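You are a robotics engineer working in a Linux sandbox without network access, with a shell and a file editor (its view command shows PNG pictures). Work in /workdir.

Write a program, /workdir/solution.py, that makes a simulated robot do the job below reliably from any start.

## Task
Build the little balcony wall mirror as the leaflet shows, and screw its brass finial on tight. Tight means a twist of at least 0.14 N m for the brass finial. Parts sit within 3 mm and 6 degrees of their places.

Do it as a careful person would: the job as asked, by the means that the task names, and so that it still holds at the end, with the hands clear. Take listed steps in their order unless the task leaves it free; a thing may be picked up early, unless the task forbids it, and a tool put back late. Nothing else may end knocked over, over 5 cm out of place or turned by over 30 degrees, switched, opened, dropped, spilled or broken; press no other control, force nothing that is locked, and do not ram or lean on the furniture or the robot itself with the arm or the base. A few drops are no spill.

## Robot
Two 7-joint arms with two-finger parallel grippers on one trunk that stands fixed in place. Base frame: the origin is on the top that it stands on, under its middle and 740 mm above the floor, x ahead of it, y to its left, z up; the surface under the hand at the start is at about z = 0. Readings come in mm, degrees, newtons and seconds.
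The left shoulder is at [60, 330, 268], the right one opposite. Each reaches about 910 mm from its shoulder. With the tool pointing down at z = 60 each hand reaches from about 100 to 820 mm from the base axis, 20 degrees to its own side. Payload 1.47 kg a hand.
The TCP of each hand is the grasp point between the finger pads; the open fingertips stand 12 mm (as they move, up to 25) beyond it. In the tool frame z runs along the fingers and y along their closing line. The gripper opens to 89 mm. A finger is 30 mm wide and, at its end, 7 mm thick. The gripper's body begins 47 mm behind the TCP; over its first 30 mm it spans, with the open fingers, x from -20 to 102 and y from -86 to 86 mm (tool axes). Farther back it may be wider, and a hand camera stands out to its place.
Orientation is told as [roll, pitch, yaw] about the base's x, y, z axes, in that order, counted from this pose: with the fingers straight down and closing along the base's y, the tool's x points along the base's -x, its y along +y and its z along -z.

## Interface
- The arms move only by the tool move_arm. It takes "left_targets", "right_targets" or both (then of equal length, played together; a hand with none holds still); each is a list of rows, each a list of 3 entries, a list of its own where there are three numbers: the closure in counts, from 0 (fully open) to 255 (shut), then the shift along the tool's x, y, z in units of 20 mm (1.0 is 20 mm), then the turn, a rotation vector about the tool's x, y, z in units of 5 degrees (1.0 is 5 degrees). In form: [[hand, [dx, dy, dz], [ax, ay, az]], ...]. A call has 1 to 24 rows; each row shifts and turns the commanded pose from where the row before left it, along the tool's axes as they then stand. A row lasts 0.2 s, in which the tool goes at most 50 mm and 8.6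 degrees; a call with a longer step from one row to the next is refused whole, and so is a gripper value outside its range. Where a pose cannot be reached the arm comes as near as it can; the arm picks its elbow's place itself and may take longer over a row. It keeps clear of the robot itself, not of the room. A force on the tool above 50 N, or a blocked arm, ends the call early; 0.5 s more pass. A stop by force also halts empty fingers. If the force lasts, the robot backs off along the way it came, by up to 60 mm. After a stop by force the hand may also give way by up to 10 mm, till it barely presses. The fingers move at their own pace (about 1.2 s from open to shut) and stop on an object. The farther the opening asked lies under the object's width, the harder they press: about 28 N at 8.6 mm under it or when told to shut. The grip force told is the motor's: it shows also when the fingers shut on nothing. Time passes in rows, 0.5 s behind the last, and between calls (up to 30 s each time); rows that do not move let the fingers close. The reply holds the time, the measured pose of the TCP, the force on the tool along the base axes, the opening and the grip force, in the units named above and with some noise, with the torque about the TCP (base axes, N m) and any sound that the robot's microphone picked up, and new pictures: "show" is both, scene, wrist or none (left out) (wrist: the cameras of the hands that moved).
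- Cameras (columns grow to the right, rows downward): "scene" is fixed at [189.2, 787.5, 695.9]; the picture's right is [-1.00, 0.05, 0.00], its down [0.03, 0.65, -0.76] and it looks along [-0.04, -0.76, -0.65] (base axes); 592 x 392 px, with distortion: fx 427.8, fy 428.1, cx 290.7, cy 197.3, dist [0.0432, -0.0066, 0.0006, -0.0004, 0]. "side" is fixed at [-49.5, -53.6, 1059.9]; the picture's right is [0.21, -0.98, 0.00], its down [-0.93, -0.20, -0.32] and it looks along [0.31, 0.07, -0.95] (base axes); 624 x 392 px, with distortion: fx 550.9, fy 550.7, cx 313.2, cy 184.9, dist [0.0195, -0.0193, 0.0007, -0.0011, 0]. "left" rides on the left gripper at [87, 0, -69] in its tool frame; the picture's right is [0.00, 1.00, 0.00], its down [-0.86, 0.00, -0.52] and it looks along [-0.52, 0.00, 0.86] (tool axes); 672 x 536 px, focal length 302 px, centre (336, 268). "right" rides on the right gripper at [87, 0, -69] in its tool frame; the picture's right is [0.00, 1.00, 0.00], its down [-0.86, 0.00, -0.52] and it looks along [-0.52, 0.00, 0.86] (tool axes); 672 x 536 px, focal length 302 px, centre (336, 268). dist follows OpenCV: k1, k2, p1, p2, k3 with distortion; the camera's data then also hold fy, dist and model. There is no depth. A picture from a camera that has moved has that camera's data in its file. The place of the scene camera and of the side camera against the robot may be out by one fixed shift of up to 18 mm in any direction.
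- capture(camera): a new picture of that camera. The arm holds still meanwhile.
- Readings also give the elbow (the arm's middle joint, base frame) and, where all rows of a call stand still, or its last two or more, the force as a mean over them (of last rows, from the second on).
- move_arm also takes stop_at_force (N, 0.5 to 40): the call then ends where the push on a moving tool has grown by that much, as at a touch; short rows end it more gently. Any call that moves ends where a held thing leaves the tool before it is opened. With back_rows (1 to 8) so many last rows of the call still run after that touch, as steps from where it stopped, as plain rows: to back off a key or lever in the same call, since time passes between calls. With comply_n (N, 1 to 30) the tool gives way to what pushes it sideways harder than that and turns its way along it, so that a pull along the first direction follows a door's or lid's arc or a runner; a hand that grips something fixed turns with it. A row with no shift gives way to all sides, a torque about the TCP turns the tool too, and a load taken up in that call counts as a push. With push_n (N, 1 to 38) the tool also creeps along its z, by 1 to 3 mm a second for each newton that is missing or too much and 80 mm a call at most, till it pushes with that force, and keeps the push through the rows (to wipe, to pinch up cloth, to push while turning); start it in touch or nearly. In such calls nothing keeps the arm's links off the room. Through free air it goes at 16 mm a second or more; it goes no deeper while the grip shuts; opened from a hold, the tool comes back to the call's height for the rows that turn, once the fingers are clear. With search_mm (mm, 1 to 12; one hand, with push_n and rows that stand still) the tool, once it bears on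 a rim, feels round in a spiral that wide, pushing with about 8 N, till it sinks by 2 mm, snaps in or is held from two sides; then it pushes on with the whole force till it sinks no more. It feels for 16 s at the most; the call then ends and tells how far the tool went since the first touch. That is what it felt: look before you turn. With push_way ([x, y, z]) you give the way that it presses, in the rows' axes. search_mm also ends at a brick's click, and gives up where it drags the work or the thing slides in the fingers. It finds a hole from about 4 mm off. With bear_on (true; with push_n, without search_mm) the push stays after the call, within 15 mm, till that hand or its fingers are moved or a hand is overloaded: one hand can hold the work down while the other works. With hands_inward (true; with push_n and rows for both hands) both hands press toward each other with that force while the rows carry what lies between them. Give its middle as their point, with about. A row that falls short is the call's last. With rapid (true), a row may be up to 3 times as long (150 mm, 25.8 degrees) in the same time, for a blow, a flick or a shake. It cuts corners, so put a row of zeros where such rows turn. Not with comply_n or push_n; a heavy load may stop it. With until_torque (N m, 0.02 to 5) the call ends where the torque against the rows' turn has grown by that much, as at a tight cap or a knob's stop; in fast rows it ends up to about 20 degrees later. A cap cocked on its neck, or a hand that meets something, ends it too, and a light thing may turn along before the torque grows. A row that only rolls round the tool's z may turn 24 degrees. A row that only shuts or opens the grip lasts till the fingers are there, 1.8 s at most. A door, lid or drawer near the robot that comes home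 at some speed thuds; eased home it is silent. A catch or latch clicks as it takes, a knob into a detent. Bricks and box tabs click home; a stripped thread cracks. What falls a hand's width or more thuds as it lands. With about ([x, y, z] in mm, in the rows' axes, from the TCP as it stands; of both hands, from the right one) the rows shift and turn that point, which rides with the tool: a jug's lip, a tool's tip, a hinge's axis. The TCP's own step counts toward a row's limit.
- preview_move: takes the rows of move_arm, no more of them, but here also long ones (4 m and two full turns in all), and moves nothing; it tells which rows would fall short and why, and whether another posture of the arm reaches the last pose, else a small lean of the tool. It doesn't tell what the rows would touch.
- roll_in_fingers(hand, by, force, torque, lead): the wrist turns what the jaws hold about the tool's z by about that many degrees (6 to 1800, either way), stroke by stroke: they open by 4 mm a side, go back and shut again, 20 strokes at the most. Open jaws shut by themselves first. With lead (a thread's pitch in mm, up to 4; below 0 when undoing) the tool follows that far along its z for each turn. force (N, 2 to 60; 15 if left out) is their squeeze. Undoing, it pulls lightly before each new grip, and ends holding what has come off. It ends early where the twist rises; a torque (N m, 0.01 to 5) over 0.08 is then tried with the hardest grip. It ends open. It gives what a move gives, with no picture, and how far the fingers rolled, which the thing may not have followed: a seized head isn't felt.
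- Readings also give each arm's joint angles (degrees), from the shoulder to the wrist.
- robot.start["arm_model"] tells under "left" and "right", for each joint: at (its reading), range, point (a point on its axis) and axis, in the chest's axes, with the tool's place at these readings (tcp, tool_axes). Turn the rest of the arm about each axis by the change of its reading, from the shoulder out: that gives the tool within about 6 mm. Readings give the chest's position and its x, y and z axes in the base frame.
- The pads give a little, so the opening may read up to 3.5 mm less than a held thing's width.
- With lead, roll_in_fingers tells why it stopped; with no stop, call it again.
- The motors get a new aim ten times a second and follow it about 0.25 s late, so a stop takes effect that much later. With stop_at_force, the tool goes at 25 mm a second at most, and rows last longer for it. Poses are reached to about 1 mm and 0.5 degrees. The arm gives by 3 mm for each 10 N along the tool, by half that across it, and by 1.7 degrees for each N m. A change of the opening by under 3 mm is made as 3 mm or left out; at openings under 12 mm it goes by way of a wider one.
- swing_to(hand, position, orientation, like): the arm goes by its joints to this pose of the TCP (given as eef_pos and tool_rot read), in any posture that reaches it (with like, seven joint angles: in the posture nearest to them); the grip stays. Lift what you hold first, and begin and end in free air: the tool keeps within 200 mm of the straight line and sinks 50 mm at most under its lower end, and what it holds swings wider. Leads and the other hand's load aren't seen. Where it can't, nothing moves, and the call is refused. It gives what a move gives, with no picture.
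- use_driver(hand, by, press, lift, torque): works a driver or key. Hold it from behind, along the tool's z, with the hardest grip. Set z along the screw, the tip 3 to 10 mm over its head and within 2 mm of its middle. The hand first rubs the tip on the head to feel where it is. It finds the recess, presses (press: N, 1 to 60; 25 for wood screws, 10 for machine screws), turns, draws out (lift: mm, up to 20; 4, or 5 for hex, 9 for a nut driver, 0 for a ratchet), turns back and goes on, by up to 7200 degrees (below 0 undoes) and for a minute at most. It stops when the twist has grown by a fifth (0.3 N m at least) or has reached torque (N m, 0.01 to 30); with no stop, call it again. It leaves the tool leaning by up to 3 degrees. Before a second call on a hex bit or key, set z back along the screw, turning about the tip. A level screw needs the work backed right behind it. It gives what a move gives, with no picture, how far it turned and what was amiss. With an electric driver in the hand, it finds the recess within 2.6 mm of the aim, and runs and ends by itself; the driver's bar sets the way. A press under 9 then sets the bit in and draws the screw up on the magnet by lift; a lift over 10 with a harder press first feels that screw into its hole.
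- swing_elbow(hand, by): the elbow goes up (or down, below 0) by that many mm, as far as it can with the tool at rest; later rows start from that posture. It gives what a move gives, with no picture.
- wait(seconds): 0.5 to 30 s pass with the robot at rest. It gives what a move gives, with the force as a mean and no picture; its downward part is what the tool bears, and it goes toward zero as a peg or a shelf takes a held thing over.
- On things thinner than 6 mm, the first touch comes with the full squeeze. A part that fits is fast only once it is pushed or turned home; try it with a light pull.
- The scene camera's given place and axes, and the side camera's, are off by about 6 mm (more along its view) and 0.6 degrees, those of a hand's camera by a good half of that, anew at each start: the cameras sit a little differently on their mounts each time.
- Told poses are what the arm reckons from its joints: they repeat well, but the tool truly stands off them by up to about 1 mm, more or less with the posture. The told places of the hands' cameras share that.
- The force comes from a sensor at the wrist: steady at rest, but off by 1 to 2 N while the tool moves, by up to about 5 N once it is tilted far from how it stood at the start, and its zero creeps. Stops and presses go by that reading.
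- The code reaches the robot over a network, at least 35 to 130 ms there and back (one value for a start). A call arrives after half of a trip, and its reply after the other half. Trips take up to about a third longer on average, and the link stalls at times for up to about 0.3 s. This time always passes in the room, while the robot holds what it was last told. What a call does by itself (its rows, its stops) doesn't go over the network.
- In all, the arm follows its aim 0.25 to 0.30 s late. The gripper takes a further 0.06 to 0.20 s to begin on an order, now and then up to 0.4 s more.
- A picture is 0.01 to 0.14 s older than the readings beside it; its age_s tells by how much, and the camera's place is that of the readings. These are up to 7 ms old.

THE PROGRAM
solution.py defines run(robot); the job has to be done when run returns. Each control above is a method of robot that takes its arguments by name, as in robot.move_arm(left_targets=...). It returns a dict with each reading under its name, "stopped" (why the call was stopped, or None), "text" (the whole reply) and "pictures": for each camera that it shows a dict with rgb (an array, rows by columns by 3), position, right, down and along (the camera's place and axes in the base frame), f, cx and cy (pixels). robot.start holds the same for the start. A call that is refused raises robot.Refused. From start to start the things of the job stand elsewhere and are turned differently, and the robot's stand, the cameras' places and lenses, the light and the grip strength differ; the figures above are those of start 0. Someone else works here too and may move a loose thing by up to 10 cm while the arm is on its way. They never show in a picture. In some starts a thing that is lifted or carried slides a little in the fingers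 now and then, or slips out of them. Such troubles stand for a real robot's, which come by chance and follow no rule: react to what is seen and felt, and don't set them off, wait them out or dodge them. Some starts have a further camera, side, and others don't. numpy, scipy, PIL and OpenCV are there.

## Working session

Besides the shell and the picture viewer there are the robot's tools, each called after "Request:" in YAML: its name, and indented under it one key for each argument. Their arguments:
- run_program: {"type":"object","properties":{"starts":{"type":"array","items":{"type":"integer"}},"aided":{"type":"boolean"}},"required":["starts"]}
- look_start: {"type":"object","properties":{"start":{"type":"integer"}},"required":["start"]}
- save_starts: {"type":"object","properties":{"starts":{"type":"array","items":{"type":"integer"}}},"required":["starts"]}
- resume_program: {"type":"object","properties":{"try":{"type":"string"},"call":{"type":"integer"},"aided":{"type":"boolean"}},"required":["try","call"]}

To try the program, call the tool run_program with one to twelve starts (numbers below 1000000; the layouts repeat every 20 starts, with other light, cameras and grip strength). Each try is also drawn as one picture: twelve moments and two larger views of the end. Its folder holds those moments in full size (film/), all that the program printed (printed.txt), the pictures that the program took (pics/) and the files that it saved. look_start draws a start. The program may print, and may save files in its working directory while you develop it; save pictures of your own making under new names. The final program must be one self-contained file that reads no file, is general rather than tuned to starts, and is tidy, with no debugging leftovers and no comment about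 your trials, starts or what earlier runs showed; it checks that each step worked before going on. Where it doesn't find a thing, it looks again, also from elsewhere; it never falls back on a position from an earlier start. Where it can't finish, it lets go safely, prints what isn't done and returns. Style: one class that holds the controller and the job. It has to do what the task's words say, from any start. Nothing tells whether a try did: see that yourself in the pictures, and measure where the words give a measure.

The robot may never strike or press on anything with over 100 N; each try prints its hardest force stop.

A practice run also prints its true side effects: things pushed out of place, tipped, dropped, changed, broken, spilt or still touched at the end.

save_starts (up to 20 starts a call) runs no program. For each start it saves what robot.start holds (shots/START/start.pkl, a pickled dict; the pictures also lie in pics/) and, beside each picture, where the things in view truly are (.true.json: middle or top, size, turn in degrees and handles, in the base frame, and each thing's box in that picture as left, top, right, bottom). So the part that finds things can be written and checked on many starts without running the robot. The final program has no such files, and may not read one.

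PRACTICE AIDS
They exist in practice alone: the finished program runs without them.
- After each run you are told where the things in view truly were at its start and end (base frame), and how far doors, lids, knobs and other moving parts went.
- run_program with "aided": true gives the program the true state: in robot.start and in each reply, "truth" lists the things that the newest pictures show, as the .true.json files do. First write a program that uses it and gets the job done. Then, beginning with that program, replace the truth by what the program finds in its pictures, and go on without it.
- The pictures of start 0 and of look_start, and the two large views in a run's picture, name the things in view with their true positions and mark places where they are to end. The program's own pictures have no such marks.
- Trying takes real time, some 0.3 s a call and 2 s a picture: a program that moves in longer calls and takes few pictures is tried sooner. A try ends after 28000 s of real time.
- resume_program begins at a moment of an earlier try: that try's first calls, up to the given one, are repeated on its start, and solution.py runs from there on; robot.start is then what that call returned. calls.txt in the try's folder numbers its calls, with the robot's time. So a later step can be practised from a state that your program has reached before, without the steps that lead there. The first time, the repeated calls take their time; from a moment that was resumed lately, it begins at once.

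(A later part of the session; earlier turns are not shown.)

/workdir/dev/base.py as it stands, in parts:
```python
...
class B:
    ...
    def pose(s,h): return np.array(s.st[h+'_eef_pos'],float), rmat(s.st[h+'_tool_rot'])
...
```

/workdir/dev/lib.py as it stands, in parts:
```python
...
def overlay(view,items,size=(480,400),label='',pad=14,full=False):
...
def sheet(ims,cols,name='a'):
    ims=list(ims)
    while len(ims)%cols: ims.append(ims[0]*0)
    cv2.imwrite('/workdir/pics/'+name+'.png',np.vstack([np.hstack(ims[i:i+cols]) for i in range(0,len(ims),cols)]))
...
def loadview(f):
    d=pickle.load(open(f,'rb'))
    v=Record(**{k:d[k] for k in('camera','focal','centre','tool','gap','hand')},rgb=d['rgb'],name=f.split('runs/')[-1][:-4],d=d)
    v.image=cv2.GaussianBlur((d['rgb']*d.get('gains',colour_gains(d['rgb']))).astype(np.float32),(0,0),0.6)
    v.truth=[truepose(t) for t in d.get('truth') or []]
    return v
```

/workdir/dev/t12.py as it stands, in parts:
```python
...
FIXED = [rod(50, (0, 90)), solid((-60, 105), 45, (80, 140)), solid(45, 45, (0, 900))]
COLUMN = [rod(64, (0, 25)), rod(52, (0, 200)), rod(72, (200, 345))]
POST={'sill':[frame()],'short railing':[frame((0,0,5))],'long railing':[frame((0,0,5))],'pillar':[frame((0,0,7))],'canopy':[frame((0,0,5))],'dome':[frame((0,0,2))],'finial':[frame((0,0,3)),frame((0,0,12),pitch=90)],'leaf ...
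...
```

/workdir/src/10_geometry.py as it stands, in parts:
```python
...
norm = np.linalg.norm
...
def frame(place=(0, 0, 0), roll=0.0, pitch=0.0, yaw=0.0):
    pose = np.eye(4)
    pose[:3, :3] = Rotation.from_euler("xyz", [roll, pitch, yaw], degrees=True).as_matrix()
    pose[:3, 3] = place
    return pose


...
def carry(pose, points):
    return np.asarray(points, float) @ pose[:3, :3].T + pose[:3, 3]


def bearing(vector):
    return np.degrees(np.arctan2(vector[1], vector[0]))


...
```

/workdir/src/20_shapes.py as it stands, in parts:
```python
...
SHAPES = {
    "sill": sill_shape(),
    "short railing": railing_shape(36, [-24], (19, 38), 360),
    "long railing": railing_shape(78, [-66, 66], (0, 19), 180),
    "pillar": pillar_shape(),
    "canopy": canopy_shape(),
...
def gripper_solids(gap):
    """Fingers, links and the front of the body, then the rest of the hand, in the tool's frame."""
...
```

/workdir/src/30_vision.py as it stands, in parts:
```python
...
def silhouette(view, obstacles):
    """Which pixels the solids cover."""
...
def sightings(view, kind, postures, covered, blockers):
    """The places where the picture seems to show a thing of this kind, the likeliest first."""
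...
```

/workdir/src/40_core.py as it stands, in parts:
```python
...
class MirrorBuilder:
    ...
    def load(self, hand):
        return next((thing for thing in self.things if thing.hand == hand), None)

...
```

```bash
cd /workdir && cat src/40_core.py dev/lib.py dev/gather.py dev/t12.py dev/mv.py
```

```text
# ---------------------------------------------------------------- the job

FIXED = [solid(1500, 1500, (-100, 0)), solid((690, 900), 1500, (0, 900)),
         rod(50, (0, 90)), solid((-60, 105), 45, (80, 140)), solid(45, 45, (0, 900))]
COLUMN = [rod(64, (0, 25)), rod(52, (0, 200)), rod(72, (200, 345))]


class MirrorBuilder:
    """Moves both arms, keeps track of the things on the table and builds the mirror."""

    def __init__(self, robot):
        self.robot = robot
        self.readings = dict(robot.start)
        self.arms = {hand: arm_chain(robot.start, hand) for hand in SIDES}
        self.mounts = {hand: np.eye(4) for hand in SIDES}
        self.closures = {hand: 0 for hand in SIDES}
        self.things = []

    # ------------------------------------------------------------ readings and plain moves

    def call(self, control, **arguments):
        reply = getattr(self.robot, control)(**arguments)
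        self.readings.update(reply)
        return reply

    def tool(self, hand):
        return frame(self.readings[hand + "_eef_pos"], *self.readings[hand + "_tool_rot"]) @ FINGERS_DOWN

    def angles(self, hand):
        return np.array(self.readings[hand + "_joint angles"], float)

    def gap(self, hand):
        return min(max(self.readings[hand + "_finger_gap"], 0.0), 89.0)

    def rows(self, hand, goal, step, turn=8.0):
        start = self.tool(hand)
        length, angle = apart(start, goal)
        count = int(max(length / step, angle / turn) + 1)
        poses = [between(start, goal, i / count) for i in range(count + 1)]
        steps = [untwist(inverse(a) @ b) for a, b in zip(poses, poses[1:])]
        return [[self.closures[hand], (s[:3] / 20).tolist(), (s[3:] / 5).tolist()] for s in steps]

    def play(self, hand, rows, **options):
        """Tells whether all rows ran."""
        for first in range(0, len(rows), 24):
            if self.call("move_arm", **{hand + "_targets": rows[first:first + 24]}, **options)["stopped"]:
                return False
        return True

    def move(self, hand, goal, step=25.0, **options):
        """Goes straight to the goal."""
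        if not self.play(hand, self.rows(hand, goal, step), **options) or apart(self.tool(hand), goal)[0] > 4:
            raise RuntimeError(f"the {hand} hand was stopped on its way: {self.readings['stopped']}")

    def set_gap(self, hand, gap):
        self.closures[hand] = int(np.clip(round(255 * (1 - gap / 88.9)), 0, 255))
        self.play(hand, [[self.closures[hand], [0, 0, 0], [0, 0, 0]]])

    # ------------------------------------------------------------ room to move

    def load(self, hand):
        return next((thing for thing in self.things if thing.hand == hand), None)

    def obstacles(self, hand, without=None):
        other = next(name for name in SIDES if name != hand)
        found = [(np.eye(4), FIXED), (self.tool(other), sum(gripper_solids(self.gap(other)), []))]
        found += [(frame(arm.points[0] * (1, 1, 0)), COLUMN) for arm in self.arms.values()]
        found += limbs(self.arms[other], self.angles(other))
        return found + [(self.place_of(thing), SHAPES[thing.kind].solids)
                        for thing in self.things if thing is not without and thing.hand != hand]

    def place_of(self, thing):
        return self.tool(thing.hand) @ thing.pose if thing.hand else thing.pose

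    def room(self, hand, tools, obstacles):
        """The least room that the hand and its load have at these poses."""
        points, margins = hand_cloud(round(self.gap(hand)))
        load = self.load(hand)
        if load:
            points = np.vstack([points, carry(load.pose, SHAPES[load.kind].points)])
            margins = np.pad(margins, (0, len(points) - len(margins)))
        least = 40.0
        for tool in tools:
            least = clearance(carry(tool, points), margins, obstacles, least)
        return least

    def travel(self, hand, goal):
        """Rises, swings over whatever stands in the way and comes straight down to the goal."""
        arm, start, obstacles = self.arms[hand], self.tool(hand), self.obstacles(hand)
        length, angle = apart(start, goal)
        if length < 150 and angle < 35 and joints_for(arm, goal, self.angles(hand)) is not None:
            if self.room(hand, [between(start, goal, share) for share in np.linspace(0, 1, 9)], obstacles) > 10:
                return self.move(hand, goal)
        final = joints_for(arm, goal)
        for height in range(int(min(start[2, 3], goal[2, 3])), 560, 25) if final is not None else ():
            above, over = (shifted(pose, UP * max(0, height - pose[2, 3])) for pose in (start, goal))
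            first, last = joints_for(arm, above, self.angles(hand)), joints_for(arm, over, final)
            first = self.angles(hand) if height <= start[2, 3] else first
            if first is None or last is None:
                continue
            way = np.linspace(first, last, int(np.abs(last - first).max() / 4) + 8)
            if self.room(hand, [arm_at(arm, angles)[0] for angles in way], obstacles) > 20:
                if apart(self.tool(hand), above)[0] > 2:
                    self.move(hand, above)
                if self.swing(hand, first, last, over):
                    return self.move(hand, goal) if height > goal[2, 3] else None
        raise RuntimeError(f"the {hand} hand finds no free way")

    def swing(self, hand, first, last, goal, splits=2):
        """Goes by the joints; a swing that is refused is tried in halves. Tells whether it got there."""
        turn = Rotation.from_matrix((goal @ FINGERS_DOWN)[:3, :3]).as_euler("xyz", degrees=True)
        try:
            reply = self.call("swing_to", hand=hand, position=goal[:3, 3].tolist(), orientation=turn.tolist(),
                              like=last.tolist())
        except self.robot.Refused:
            middle = (first + last) / 2
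            return (splits > 0 and self.swing(hand, first, middle, arm_at(self.arms[hand], middle)[0], splits - 1)
                    and self.swing(hand, middle, last, goal, splits - 1))
        if reply["stopped"]:
            raise RuntimeError(f"the {hand} hand was stopped on its way: {reply['stopped']}")
        return True

    def park(self, hand):
        self.travel(hand, tool_pose((300, SIDES[hand] * 480, 440), 180))

    # ------------------------------------------------------------ looking

    def snap(self, hand):
        picture = self.call("capture", camera=hand)["pictures"][hand]
        camera = np.eye(4)
        camera[:3, :3] = Rotation.from_matrix(np.transpose([picture[k] for k in ("right", "down", "along")])).as_matrix()
        camera[:3, 3] = picture["position"]
        return Record(image=cv2.GaussianBlur(picture["rgb"].astype(np.float32), (0, 0), 0.6),
                      camera=camera @ self.mounts[hand], focal=picture["f"],
                      centre=np.array([picture["cx"], picture["cy"]]), tool=self.tool(hand), gap=self.gap(hand))

import glob,pickle
for f in sorted(glob.glob('/workdir/src/[123]*.py')): exec(compile(open(f).read(),f,'exec'))
np.set_printoptions(precision=2,suppress=True,linewidth=170)
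def told_camera(pic):
    T=np.eye(4); U,_,V=np.linalg.svd(np.array([pic['right'],pic['down'],pic['along']]).T); T[:3,:3]=U@V; T[:3,3]=pic['position']; return T
def mkview(d,h,c=np.zeros(6)):
    pic=d['pic']; r=d['read']
    tool=frame(r[h+'_eef_pos'],*r[h+'_tool_rot'])@FINGERS_DOWN
    return Record(image=cv2.GaussianBlur(pic['rgb'].astype(np.float32),(0,0),0.6),camera=told_camera(pic)@twist(c),focal=pic['f'],centre=np.array([pic['cx'],pic['cy']]),tool=tool,gap=r[h+'_finger_gap'])
def overlay(view,items,size=(480,400),label='',pad=14,full=False):
    # items: (model,pose,blockers)
    allp=[];dots=[]
    for m,p,b in items:
        rows,_=visible_contour(view,m,p,b)
        if len(rows)==0: continue
        uv=project(view,rows[:,:3]); n=(rows[:,3:6]@view.camera[:3,:3])[:,:2]; n/=norm(n,axis=1,keepdims=True)
        off,sc=find_edges(view,uv,n,rows[:,6],rows[:,7],2)
        allp.append(uv); dots+=list(zip(uv,(sc>0.2)&(np.abs(off)<0.9)))
    H,W=view.image.shape[:2]
    if allp and not full:
        uv=np.vstack(allp); lo=np.maximum(uv.min(0)-pad,0).astype(int); hi=np.minimum(uv.max(0)+pad,[W,H]).astype(int)
    else: lo=np.array([0,0]);hi=np.array([W,H])
    S=min(size[0]/(hi[0]-lo[0]),size[1]/(hi[1]-lo[1]))*0.995
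    im=cv2.resize(np.clip(view.image[lo[1]:hi[1],lo[0]:hi[0],::-1],0,255).astype(np.uint8),None,fx=S,fy=S,interpolation=cv2.INTER_CUBIC)
    for q,g in dots: cv2.circle(im,tuple((((q-lo+0.5)*S-0.5)*16).astype(int).tolist()),16,(0,255,0) if g else (255,0,255),-1,cv2.LINE_AA,4)
    o=np.zeros((size[1],size[0],3),np.uint8); o[:im.shape[0],:im.shape[1]]=im[::-1,::-1]
    cv2.putText(o,label,(3,14),0,0.45,(0,0,0),3); cv2.putText(o,label,(3,14),0,0.45,(255,255,255),1); return o
def sheet(ims,cols,name='a'):
    ims=list(ims)
    while len(ims)%cols: ims.append(ims[0]*0)
    cv2.imwrite('/workdir/pics/'+name+'.png',np.vstack([np.hstack(ims[i:i+cols]) for i in range(0,len(ims),cols)]))
KIND={'mirror wall sill':'sill','short railing':'short railing','long railing':'long railing','turned pillar':'pillar','red canopy':'canopy','white dome':'dome','brass finial':'finial','balcony mirror leaflet':'leaflet','canopy tray':'canopy tray','railing tray':'railing tray'}
def truepose(t):
    k=KIND[t['name']]; h=t['size'][2]/2
    if k=='leaflet': return k,frame(np.array(t['centre'])*[1,1,0],yaw=t['yaw'])@frame((0,-96,0),roll=58)
    T=frame(t['centre'],0,t['tilt'],t['yaw'])@frame((0,{'sill':11,'canopy':7}.get(k,0),-h))
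    return k,T
def loadview(f):
    d=pickle.load(open(f,'rb'))
    v=Record(**{k:d[k] for k in('camera','focal','centre','tool','gap','hand')},rgb=d['rgb'],name=f.split('runs/')[-1][:-4],d=d)
    v.image=cv2.GaussianBlur((d['rgb']*d.get('gains',colour_gains(d['rgb']))).astype(np.float32),(0,0),0.6)
    v.truth=[truepose(t) for t in d.get('truth') or []]
    return v
import pickle,time
np.set_printoptions(precision=1,suppress=True,linewidth=200)
def viewpose(target,dist,heading,lean,off=8):
    T=tool_pose((0,0,0),heading,lean); a=np.radians(31.1-off)
    return shifted(T,np.array(target)-carry(T,np.array([87,0,-69])+dist*np.array([-np.sin(a),0,np.cos(a)])))
class P(MirrorBuilder):
    def call(self,control,**a):
        try: r=super().call(control,**a)
        except self.robot.Refused as e: print('REFUSED',control,a,e); raise
        if control=='swing_to' and (r['stopped'] or np.abs(self.angles(a['hand'])-a['like']).max()>12): print('swing',a['hand'],np.array(a['position']),np.array(a['like']),'->',self.angles(a['hand']),r['stopped'],r['time'])
        return r
    def shot(self,h,pose,name):
        try: self.travel(h,pose)
        except RuntimeError as e: print(name,e); return
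        v=self.snap(h); pickle.dump(dict(rgb=self.readings['pictures'][h]['rgb'],camera=v.camera,focal=v.focal,centre=v.centre,tool=v.tool,gap=v.gap,hand=h,truth=self.readings['truth']),open(name+'.pkl','wb'))
        for t in self.readings['truth']: self.truth.setdefault(t['name'],t)
def run(robot):
    b=P(robot); b.truth={t['name']:t for t in robot.start['truth']}
    b.things.append(Record(kind='leaflet',pose=frame((420,-220,0),yaw=-90)@frame(roll=58),hand=None))
    b.things=[]
    b.park('left')
    b.shot('right',tool_pose((260,-220,400),0,0),'s_leaf')
    b.shot('right',tool_pose((360,-200,370),180,10),'s_right')
    b.shot('right',tool_pose((190,-230,300),135,25),'s_near')
    S=b.truth['mirror wall sill']; c=np.array(S['centre'])*[1,1,0.5]
    for i,hd in enumerate((170,-100,-10)): b.shot('right',viewpose(c,340,hd,20),'cal_r%d'%i)
    t=b.truth['brass finial']; b.shot('right',viewpose(t['centre'],250,bearing(np.array(t['centre'])-[60,-330,0])+90,10),'finial')
    b.park('right')
    b.shot('left',tool_pose((390,230,360),180,5),'s_left')
    for i,hd in enumerate((-170,100,10)): b.shot('left',viewpose(c,340,hd,20),'cal_l%d'%i)
    t=b.truth['railing tray']; b.shot('left',viewpose(t['centre'],280,t['yaw']-90,5),'tray')
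exec(open('/workdir/dev/lib.py').read())
import sys,time
FIXED = [rod(50, (0, 90)), solid((-60, 105), 45, (80, 140)), solid(45, 45, (0, 900))]
COLUMN = [rod(64, (0, 25)), rod(52, (0, 200)), rod(72, (200, 345))]
POST={'sill':[frame()],'short railing':[frame((0,0,5))],'long railing':[frame((0,0,5))],'pillar':[frame((0,0,7))],'canopy':[frame((0,0,5))],'dome':[frame((0,0,2))],'finial':[frame((0,0,3)),frame((0,0,12),pitch=90)],'leaflet':[frame(roll=58)],'canopy tray':[frame()],'railing tray':[frame()]}
if __name__=='__main__':
 for kind in sys.argv[2].split(','):
  print('==',kind); t0=time.time(); n=0; ok=[]
  for f in sorted(glob.glob(sys.argv[1])):
    v=loadview(f); b=[(v.tool,gripper_solids(v.gap)[0])]
    ob=b[:]
    order=['leaflet','sill','canopy','long railing','short railing','pillar','dome','finial']
    if kind in order: ob+=[(T,[s for s in SHAPES[k].solids if k!='sill' or s.high[2]>20]) for k,T in v.truth if k in order[:order.index(kind)]]
    else: ob+=[(T,SHAPES[k].solids) for k,T in v.truth if k=='leaflet']
    R=sightings(v,kind,POST[kind],silhouette(v,ob),b); n+=1
    m=SHAPES[kind]; good=[];bad=[]; tr=[T for k,T in v.truth if k==kind]
    for r in R:
        e=[(norm(carry(r.pose,m.middle)-carry(T,m.middle)),apart(r.pose,T)[1] if m.period==360 else np.degrees(np.arccos(min(1,abs(r.pose[:3,0]@T[:3,0])))) if m.period else np.degrees(np.arccos(np.clip(r.pose[:3,2]@T[:3,2],-1,1)))) for T in tr]
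        i=int(np.argmin([x[0] for x in e])) if e else -1
        if e and e[i][0]<14 and e[i][1]<15:
            if i not in [g[0] for g in good]: good.append((i,r,e[i]))
        else: bad.append((r,e[i] if e else (999,0)))
    if len(sys.argv)>3 and len(good)==len(tr) and (not bad or all(g[1].score+g[1].match>bad[0][0].score+bad[0][0].match+0.05 for g in good)): ok.append([g[1].score for g in good[-1:]]+[g[1].match for g in good[-1:]] if good else [1,1]); continue
    print(v.name[9:].ljust(11),len(tr),' '.join('[%.2f %.2f %.2f e%.0f/%.0f]'%(r.score,r.match,r.seen,*e) for i,r,e in good).ljust(56),'BAD',' '.join('[%.2f %.2f %.2f e%.0f/%.0f]'%(r.score,r.match,r.seen,*e) for r,e in bad[:1]))
  print(len(ok),np.min(ok,0) if ok else '','t',(time.time()-t0)/n)
import pickle,cv2,numpy as np,sys,glob
out=sys.argv[1]; cols=int(sys.argv[2]); S=float(sys.argv[3]); ims=[]
for n in sys.argv[4:]:
    a=cv2.resize(np.ascontiguousarray(pickle.load(open(n,'rb'))['rgb'][::-1,::-1,::-1]),None,fx=S,fy=S,interpolation=cv2.INTER_AREA); cv2.putText(a,n[5:-4],(5,a.shape[0]-6),0,0.5,(0,0,255),1); ims.append(a)
while len(ims)%cols: ims.append(ims[0]*0)
cv2.imwrite('/workdir/pics/'+out+'.png',np.vstack([np.hstack(ims[i:i+cols]) for i in range(0,len(ims),cols)]))
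```

View /workdir/start0/pics/000_scene.png

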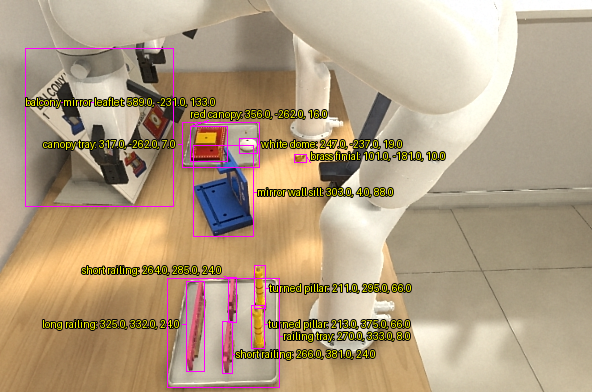

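```bash
cd /workdir && cat tab.py && python3 tab.py | head -80; ls runs runs/008_start12; ls pics
```

```text
import json,pickle
for s in range(20):
    t=json.load(open(f'shots/{s}/pics/000_scene.true.json'))['things']
    d=pickle.load(open(f'shots/{s}/start.pkl','rb'))
    print('---',s,d['left_eef_pos'],d['right_eef_pos'],d['chest position'],list(d['pictures']), [list(map(float,d['pictures'][c]['position'])) for c in ('scene','side') if c in d['pictures']])
    for o in t: print('   ',o['name'],o['centre'],o['size'],o['yaw'],o['tilt'])
--- 0 [412.3, 210.2, 298.0] [435.9, -155.6, 281.6] [-0.1, 0.0, 268.1] ['scene', 'right', 'left', 'side'] [[189.2, 787.5, 695.9], [-49.5, -53.6, 1059.9]]
    mirror wall sill [303.0, 4.0, 88.0] [170.0, 94.0, 176.0] 111.0 0
    short railing [266.0, 381.0, 24.0] [72.0, 6.0, 38.0] -91.0 0
    short railing [264.0, 285.0, 24.0] [72.0, 6.0, 38.0] -91.0 0
    long railing [325.0, 332.0, 24.0] [156.0, 6.0, 38.0] -91.0 0
    turned pillar [213.0, 375.0, 66.0] [17.0, 17.0, 118.0] -91.0 0
    turned pillar [211.0, 295.0, 66.0] [17.0, 17.0, 118.0] -91.0 0
    red canopy [356.0, -262.0, 16.0] [160.0, 86.0, 22.0] -91.0 0
    white dome [247.0, -237.0, 19.0] [51.0, 51.0, 28.0] 76.0 0
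    brass finial [101.0, -181.0, 10.0] [21.0, 21.0, 32.0] -151.0 90
    balcony mirror leaflet [589.0, -231.0, 133.0] [420.0, 193.0, 265.0] -95.0 0
    canopy tray [317.0, -262.0, 7.0] [210.0, 200.0, 13.0] -91.0 0
    railing tray [270.0, 333.0, 8.0] [210.0, 180.0, 16.0] -91.0 0
--- 1 [361.9, 388.8, 328.5] [461.8, 27.2, 329.4] [-0.2, -0.0, 267.9] ['scene', 'right', 'left', 'side'] [[237.8, 757.8, 823.7], [-170.2, 304.6, 1355.8]]
    mirror wall sill [255.0, 125.0, 88.0] [170.0, 94.0, 176.0] 40.0 0
    short railing [311.0, 471.0, 24.0] [72.0, 6.0, 38.0] -90.0 0
    short railing [312.0, 375.0, 24.0] [72.0, 6.0, 38.0] -90.0 0
    long railing [371.0, 423.0, 24.0] [156.0, 6.0, 38.0] -90.0 0
    turned pillar [258.0, 463.0, 66.0] [17.0, 17.0, 118.0] -90.0 0
    turned pillar [258.0, 383.0, 66.0] [17.0, 17.0, 118.0] -90.0 0
    red canopy [349.0, -150.0, 16.0] [160.0, 86.0, 22.0] -90.0 0
    white dome [242.0, -87.0, 19.0] [51.0, 51.0, 28.0] 47.0 0
    brass finial [122.0, -172.0, 10.0] [21.0, 21.0, 32.0] 62.0 90
    balcony mirror leaflet [536.0, -101.0, 133.0] [420.0, 193.0, 265.0] -87.0 0
    railing tray [316.0, 423.0, 8.0] [210.0, 180.0, 16.0] -90.0 0
    canopy tray [310.0, -150.0, 7.0] [210.0, 200.0, 13.0] -90.0 0
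--- 2 [116.9, 726.4, 270.0] [500.7, -18.7, 338.7] [-0.1, -0.0, 268.0] ['scene', 'right', 'left', 'side'] [[-94.4, 3.5, 760.7], [546.1, 1106.4, 462.2]]
    mirror wall sill [255.0, 89.0, 88.0] [170.0, 94.0, 176.0] 79.0 0
    short railing [250.0, 412.0, 24.0] [72.0, 6.0, 38.0] -101.0 0
    short railing [232.0, 318.0, 24.0] [72.0, 6.0, 38.0] -101.0 0
    long railing [300.0, 353.0, 24.0] [156.0, 6.0, 38.0] -101.0 0
    turned pillar [197.0, 414.0, 66.0] [17.0, 17.0, 118.0] -101.0 0
    turned pillar [182.0, 335.0, 66.0] [17.0, 17.0, 118.0] -101.0 0
    red canopy [304.0, -222.0, 16.0] [160.0, 86.0, 22.0] -91.0 0
    white dome [39.0, -208.0, 14.0] [51.0, 51.0, 28.0] 51.0 0
    brass finial [122.0, -160.0, 10.0] [21.0, 21.0, 32.0] -119.0 90
    balcony mirror leaflet [493.0, -254.0, 133.0] [420.0, 193.0, 265.0] -94.0 0
--- 3 [383.3, 80.2, 343.0] [272.6, -669.4, 277.4] [0.0, -0.1, 268.1] ['scene', 'right', 'left', 'side'] [[-137.4, 252.5, 943.3], [228.4, 712.7, 503.6]]
    mirror wall sill [288.0, -112.0, 88.0] [170.0, 94.0, 176.0] -9.0 0
    short railing [297.0, 276.0, 24.0] [72.0, 6.0, 38.0] -100.0 0
    short railing [281.0, 181.0, 24.0] [72.0, 6.0, 38.0] -100.0 0
    long railing [348.0, 218.0, 24.0] [156.0, 6.0, 38.0] -100.0 0
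    turned pillar [244.0, 277.0, 66.0] [17.0, 17.0, 118.0] -100.0 0
    turned pillar [230.0, 198.0, 66.0] [17.0, 17.0, 118.0] -100.0 0
    red canopy [349.0, -350.0, 16.0] [160.0, 86.0, 22.0] -90.0 0
    white dome [175.0, -386.0, 14.0] [51.0, 51.0, 28.0] -127.0 0
    brass finial [256.0, -361.0, 15.0] [21.0, 21.0, 32.0] 31.0 90
    railing tray [294.0, 227.0, 8.0] [210.0, 180.0, 16.0] -100.0 0
    canopy tray [310.0, -350.0, 7.0] [210.0, 200.0, 13.0] -90.0 0
--- 4 [428.9, 174.0, 273.7] [374.7, -116.2, 304.3] [0.1, -0.1, 268.0] ['scene', 'right', 'left', 'side'] [[-88.2, -4.0, 765.3], [293.5, 804.9, 541.9]]
    mirror wall sill [235.0, 5.0, 88.0] [170.0, 94.0, 176.0] -115.0 0
    short railing [310.0, 324.0, 24.0] [72.0, 6.0, 38.0] -91.0 0
    short railing [308.0, 228.0, 24.0] [72.0, 6.0, 38.0] -91.0 0
    long railing [369.0, 275.0, 24.0] [156.0, 6.0, 38.0] -91.0 0
    turned pillar [256.0, 317.0, 66.0] [17.0, 17.0, 118.0] -91.0 0
    turned pillar [255.0, 237.0, 66.0] [17.0, 17.0, 118.0] -91.0 0
    red canopy [298.0, -227.0, 16.0] [160.0, 86.0, 22.0] 7.0 0
    white dome [140.0, -251.0, 14.0] [51.0, 51.0, 28.0] -164.0 0
    brass finial [248.0, -305.0, 21.0] [21.0, 21.0, 32.0] -90.0 0
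    railing tray [314.0, 276.0, 8.0] [210.0, 180.0, 16.0] -91.0 0
    balcony mirror leaflet [590.0, -204.0, 133.0] [420.0, 193.0, 265.0] -98.0 0
    canopy tray [310.0, -250.0, 7.0] [210.0, 200.0, 13.0] -90.0 0
--- 5 [408.6, 217.2, 309.7] [387.0, -60.4, 347.2] [0.2, 0.0, 268.3] ['scene', 'right', 'left', 'side'] [[341.1, 792.9, 655.8], [-60.7, 183.1, 1033.9]]
    mirror wall sill [267.0, 106.0, 88.0] [170.0, 94.0, 176.0] -175.0 0
    short railing [270.0, 367.0, 24.0] [72.0, 6.0, 38.0] -85.0 0
    short railing [278.0, 271.0, 24.0] [72.0, 6.0, 38.0] -85.0 0
    long railing [334.0, 324.0, 24.0] [156.0, 6.0, 38.0] -85.0 0
    turned pillar [218.0, 355.0, 66.0] [17.0, 17.0, 118.0] -85.0 0
    turned pillar [224.0, 275.0, 66.0] [17.0, 17.0, 118.0] -85.0 0
    red canopy [349.0, -250.0, 16.0] [160.0, 86.0, 22.0] -90.0 0
    white dome [117.0, -194.0, 14.0] [51.0, 51.0, 28.0] -102.0 0
    brass finial [248.0, -305.0, 21.0] [21.0, 21.0, 32.0] -90.0 0
    railing tray [279.0, 320.0, 8.0] [210.0, 180.0, 16.0] -85.0 0
    balcony mirror leaflet [592.0, -225.0, 133.0] [420.0, 193.0, 265.0] -96.0 0
    canopy tray [310.0, -250.0, 7.0] [210.0, 200.0, 13.0] -90.0 0
--- 6 [414.4, 438.7, 342.4] [454.9, 82.0, 266.2] [0.1, -0.0, 268.0] ['scene', 'right', 'left', 'side'] [[-95.1, 24.5, 763.3], [289.8, 952.9, 544.2]]
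    mirror wall sill [233.0, 60.0, 88.0] [170.0, 94.0, 176.0] -156.0 0
    short railing [264.0, 485.0, 24.0] [72.0, 6.0, 38.0] -90.0 0
    short railing [264.0, 389.0, 24.0] [72.0, 6.0, 38.0] -90.0 0
    long railing [324.0, 436.0, 24.0] [156.0, 6.0, 38.0] -90.0 0
runs:
002_start0
003_start0
004_start0
005_start0
006_start0
007_start1
007_start2
008_start12
008_start13
008_start15
008_start16
008_start17
008_start18
008_start3
008_start4
008_start7
008_start8

runs/008_start12:
cal_l0.pkl
cal_l1.pkl
cal_l2.pkl
cal_r0.pkl
cal_r1.pkl
cal_r2.pkl
calls.txt
film
film.png
finial.pkl
pics
printed.txt
s_leaf.pkl
s_left.pkl
s_near.pkl
s_right.pkl
solution.py
tray.pkl
a.png
b.png
c.png
leaf0.png
leaf1.png
leaf2.png
leaf3.png
leaf4.png
m_scene0.png
m_scene1.pngTraceback (most recent call last):
  File "/workdir/tab.py", line 6, in <module>
    for o in t: print('   ',o['name'],o['centre'],o['size'],o['yaw'],o['tilt'])
                ~~~~~^^^^^^^^^^^^^^^^^^^^^^^^^^^^^^^^^^^^^^^^^^^^^^^^^^^^^^^^^^
BrokenPipeError: [Errno 32] Broken pipe
```

```bash
cd /workdir && python3 dev/mv.py a 3 0.75 runs/008_start12/{s_right,s_near,finial,cal_r0,cal_l1,tray}.pkl
```

```text
(no output)
```

View /workdir/pics/a.png

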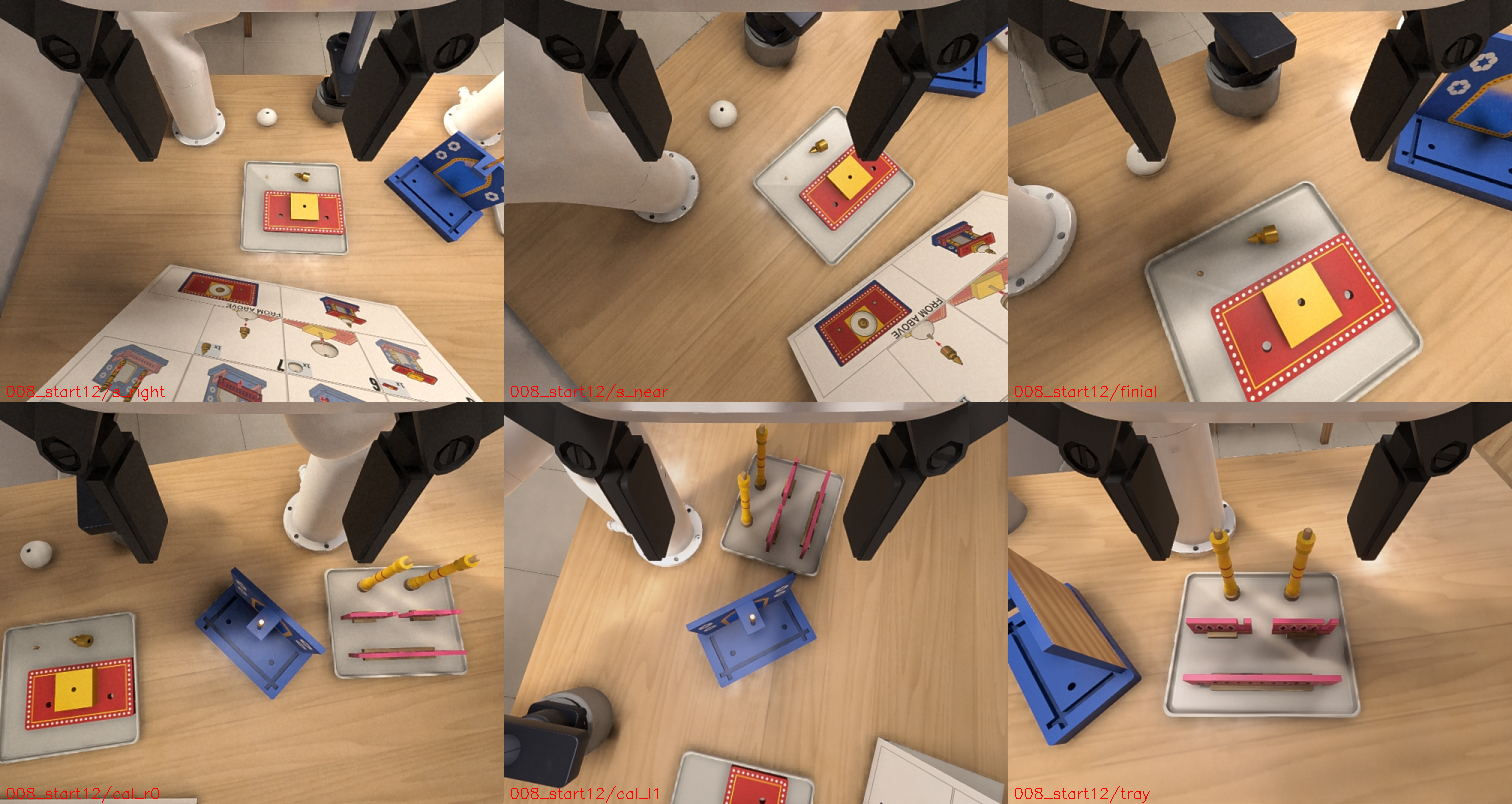

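```bash
cd /workdir && ls runs/008_start12/pics | head -30; head -c 1500 runs/008_start12/calls.txt; df -h /workdir | tail -1; du -sh runs; python3 - <<'E'
import pickle,cv2,numpy as np,glob
d=pickle.load(open('runs/008_start12/finial.pkl','rb'))
for t in d['truth']: print(t)
for f in sorted(glob.glob('runs/008_start12/pics/*')):
    if f.endswith('json'): continue
    im=cv2.imread(f)
    if im.shape==d['rgb'].shape: print(f,np.abs(im[...,::-1].astype(int)-d['rgb']).mean())
E
```

```text
000_left.json
000_left.png
000_right.json
000_right.png
000_scene.json
000_scene.png
000_side.json
000_side.png
004_right.json
004_right.png
006_right.json
006_right.png
010_right.json
010_right.png
015_right.json
015_right.png
018_right.json
018_right.png
020_right.json
020_right.png
023_right.json
023_right.png
027_left.json
027_left.png
029_left.json
029_left.png
032_left.json
032_left.png
034_left.json
034_left.png
1 3.3 s swing_to
2 5.1 s swing_to
3 5.2 s capture
4 9.6 s swing_to
5 9.8 s capture
6 12.3 s swing_to
7 13.6 s move_arm
8 13.7 s capture
9 14.9 s move_arm
10 17.9 s swing_to
11 19.7 s move_arm
12 19.9 s capture
13 23.0 s swing_to
14 23.1 s capture
15 25.9 s swing_to
16 26.1 s capture
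17 31.2 s swing_to
18 31.4 s capture
19 34.9 s swing_to
20 36.8 s swing_to
21 36.9 s capture
22 38.8 s swing_to
23 38.9 s capture
24 42.3 s swing_to
25 42.4 s capture
26 45.1 s swing_to
27 45.2 s capture
28 48.4 s swing_to
29 48.5 s capture
/dev/vda        252G  1.9G   80G   3% /
387M	runs
{'name': 'mirror wall sill', 'centre': [249.0, 175.0, 88.0], 'size': [170.0, 94.0, 176.0], 'yaw': 37.0, 'tilt': 0, 'foot_top_z': [0.0, 176.0]}
{'name': 'short railing', 'centre': [261.0, 455.0, 24.0], 'size': [72.0, 6.0, 38.0], 'yaw': -98.0, 'tilt': 0, 'foot_top_z': [5.0, 43.0]}
{'name': 'short railing', 'centre': [247.0, 361.0, 24.0], 'size': [72.0, 6.0, 38.0], 'yaw': -98.0, 'tilt': 0, 'foot_top_z': [5.0, 43.0]}
{'name': 'long railing', 'centre': [313.0, 399.0, 24.0], 'size': [156.0, 6.0, 38.0], 'yaw': -98.0, 'tilt': 0, 'foot_top_z': [5.0, 43.0]}
{'name': 'turned pillar', 'centre': [207.0, 455.0, 66.0], 'size': [17.0, 17.0, 118.0], 'yaw': -98.0, 'tilt': 0, 'foot_top_z': [7.0, 125.0]}
{'name': 'turned pillar', 'centre': [195.0, 376.0, 66.0], 'size': [17.0, 17.0, 118.0], 'yaw': -98.0, 'tilt': 0, 'foot_top_z': [7.0, 125.0]}
{'name': 'red canopy', 'centre': [283.0, -98.0, 16.0], 'size': [160.0, 86.0, 22.0], 'yaw': 87.0, 'tilt': 0, 'foot_top_z': [5.0, 27.0]}
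{'name': 'white dome', 'centre': [42.0, -166.0, 14.0], 'size': [51.0, 51.0, 28.0], 'yaw': 2.0, 'tilt': 0, 'foot_top_z': [0.0, 28.0]}
{'name': 'brass finial', 'centre': [203.0, -95.0, 15.0], 'size': [21.0, 21.0, 32.0], 'yaw': -132.0, 'tilt': 90, 'foot_top_z': [5.0, 26.0]}
{'name': 'canopy tray', 'centre': [266.0, -117.0, 7.0], 'size': [210.0, 200.0, 13.0], 'yaw': -92.0, 'tilt': 0, 'foot_top_z': [0.0, 13.0]}
{'name': 'balcony mirror leaflet', 'centre': [517.0, -166.0, 133.0], 'size': [420.0, 193.0, 265.0], 'yaw': -100.0, 'tilt': 0, 'foot_top_z': [0.0, 265.0]}
{'name': 'railing tray', 'centre': [259.0, 407.0, 8.0], 'size': [210.0, 180.0, 16.0], 'yaw': -98.0, 'tilt': 0, 'foot_top_z': [0.0, 16.0]}
runs/008_start12/pics/000_left.png 39.34642820125563
runs/008_start12/pics/000_right.png 49.03592991145463
runs/008_start12/pics/004_right.png 50.24907271677328
runs/008_start12/pics/006_right.png 38.61339600361289
runs/008_start12/pics/010_right.png 35.93235274520256
runs/008_start12/pics/015_right.png 42.53149709044065
runs/008_start12/pics/018_right.png 41.38872508736082
runs/008_start12/pics/020_right.png 43.322007892087186
runs/008_start12/pics/023_right.png 0.0
runs/008_start12/pics/027_left.png 51.32152944355603
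runs/008_start12/pics/029_left.png 46.11774831201137
runs/008_start12/pics/032_left.png 45.45795298063255
runs/008_start12/pics/034_left.png 46.600414963871124
runs/008_start12/pics/037_left.png 46.87691564498934
```

```bash
cd /workdir && cat > dev/t13.py <<'E'
exec(open('/workdir/dev/t12.py').read().split("if __name__")[0])
kind=sys.argv[2]; ims=[]
for f in sorted(glob.glob(sys.argv[1])):
    v=loadview(f); b=[(v.tool,gripper_solids(v.gap)[0])]
    order=['leaflet','sill','canopy','long railing','short railing','pillar','dome','finial']
    ob=b+[(T,[s for s in SHAPES[k].solids if k!='sill' or s.high[2]>20]) for k,T in v.truth if k in order[:order.index(kind)]]
    ob+=[(np.eye(4),FIXED)]+[(frame((60,s*330,0)),COLUMN) for s in(-1,1)]
    R=sightings(v,kind,POST[kind],silhouette(v,ob),b); m=SHAPES[kind]
    tr=[T for k,T in v.truth if k==kind]
    if not tr: continue
    R2=[r for r in R if norm(carry(r.pose,m.middle)-carry(tr[0],m.middle))<15]
    r=R2[0] if R2 else Record(pose=tr[0],score=0,match=0)
    ims.append(overlay(v,[(m,r.pose,b)],(300,260),'%s %.2f %.2f #%s y%.0f/%.0f'%(v.name[9:11],r.score,r.match,[x is r for x in R].index(True) if R2 else '-',bearing(r.pose[:3,2]),bearing(tr[0][:3,2])),pad=20))
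sheet(ims,4)
E
python3 dev/t13.py 'runs/00[78]*/finial.pkl' finial
```

```text
(no output)
```

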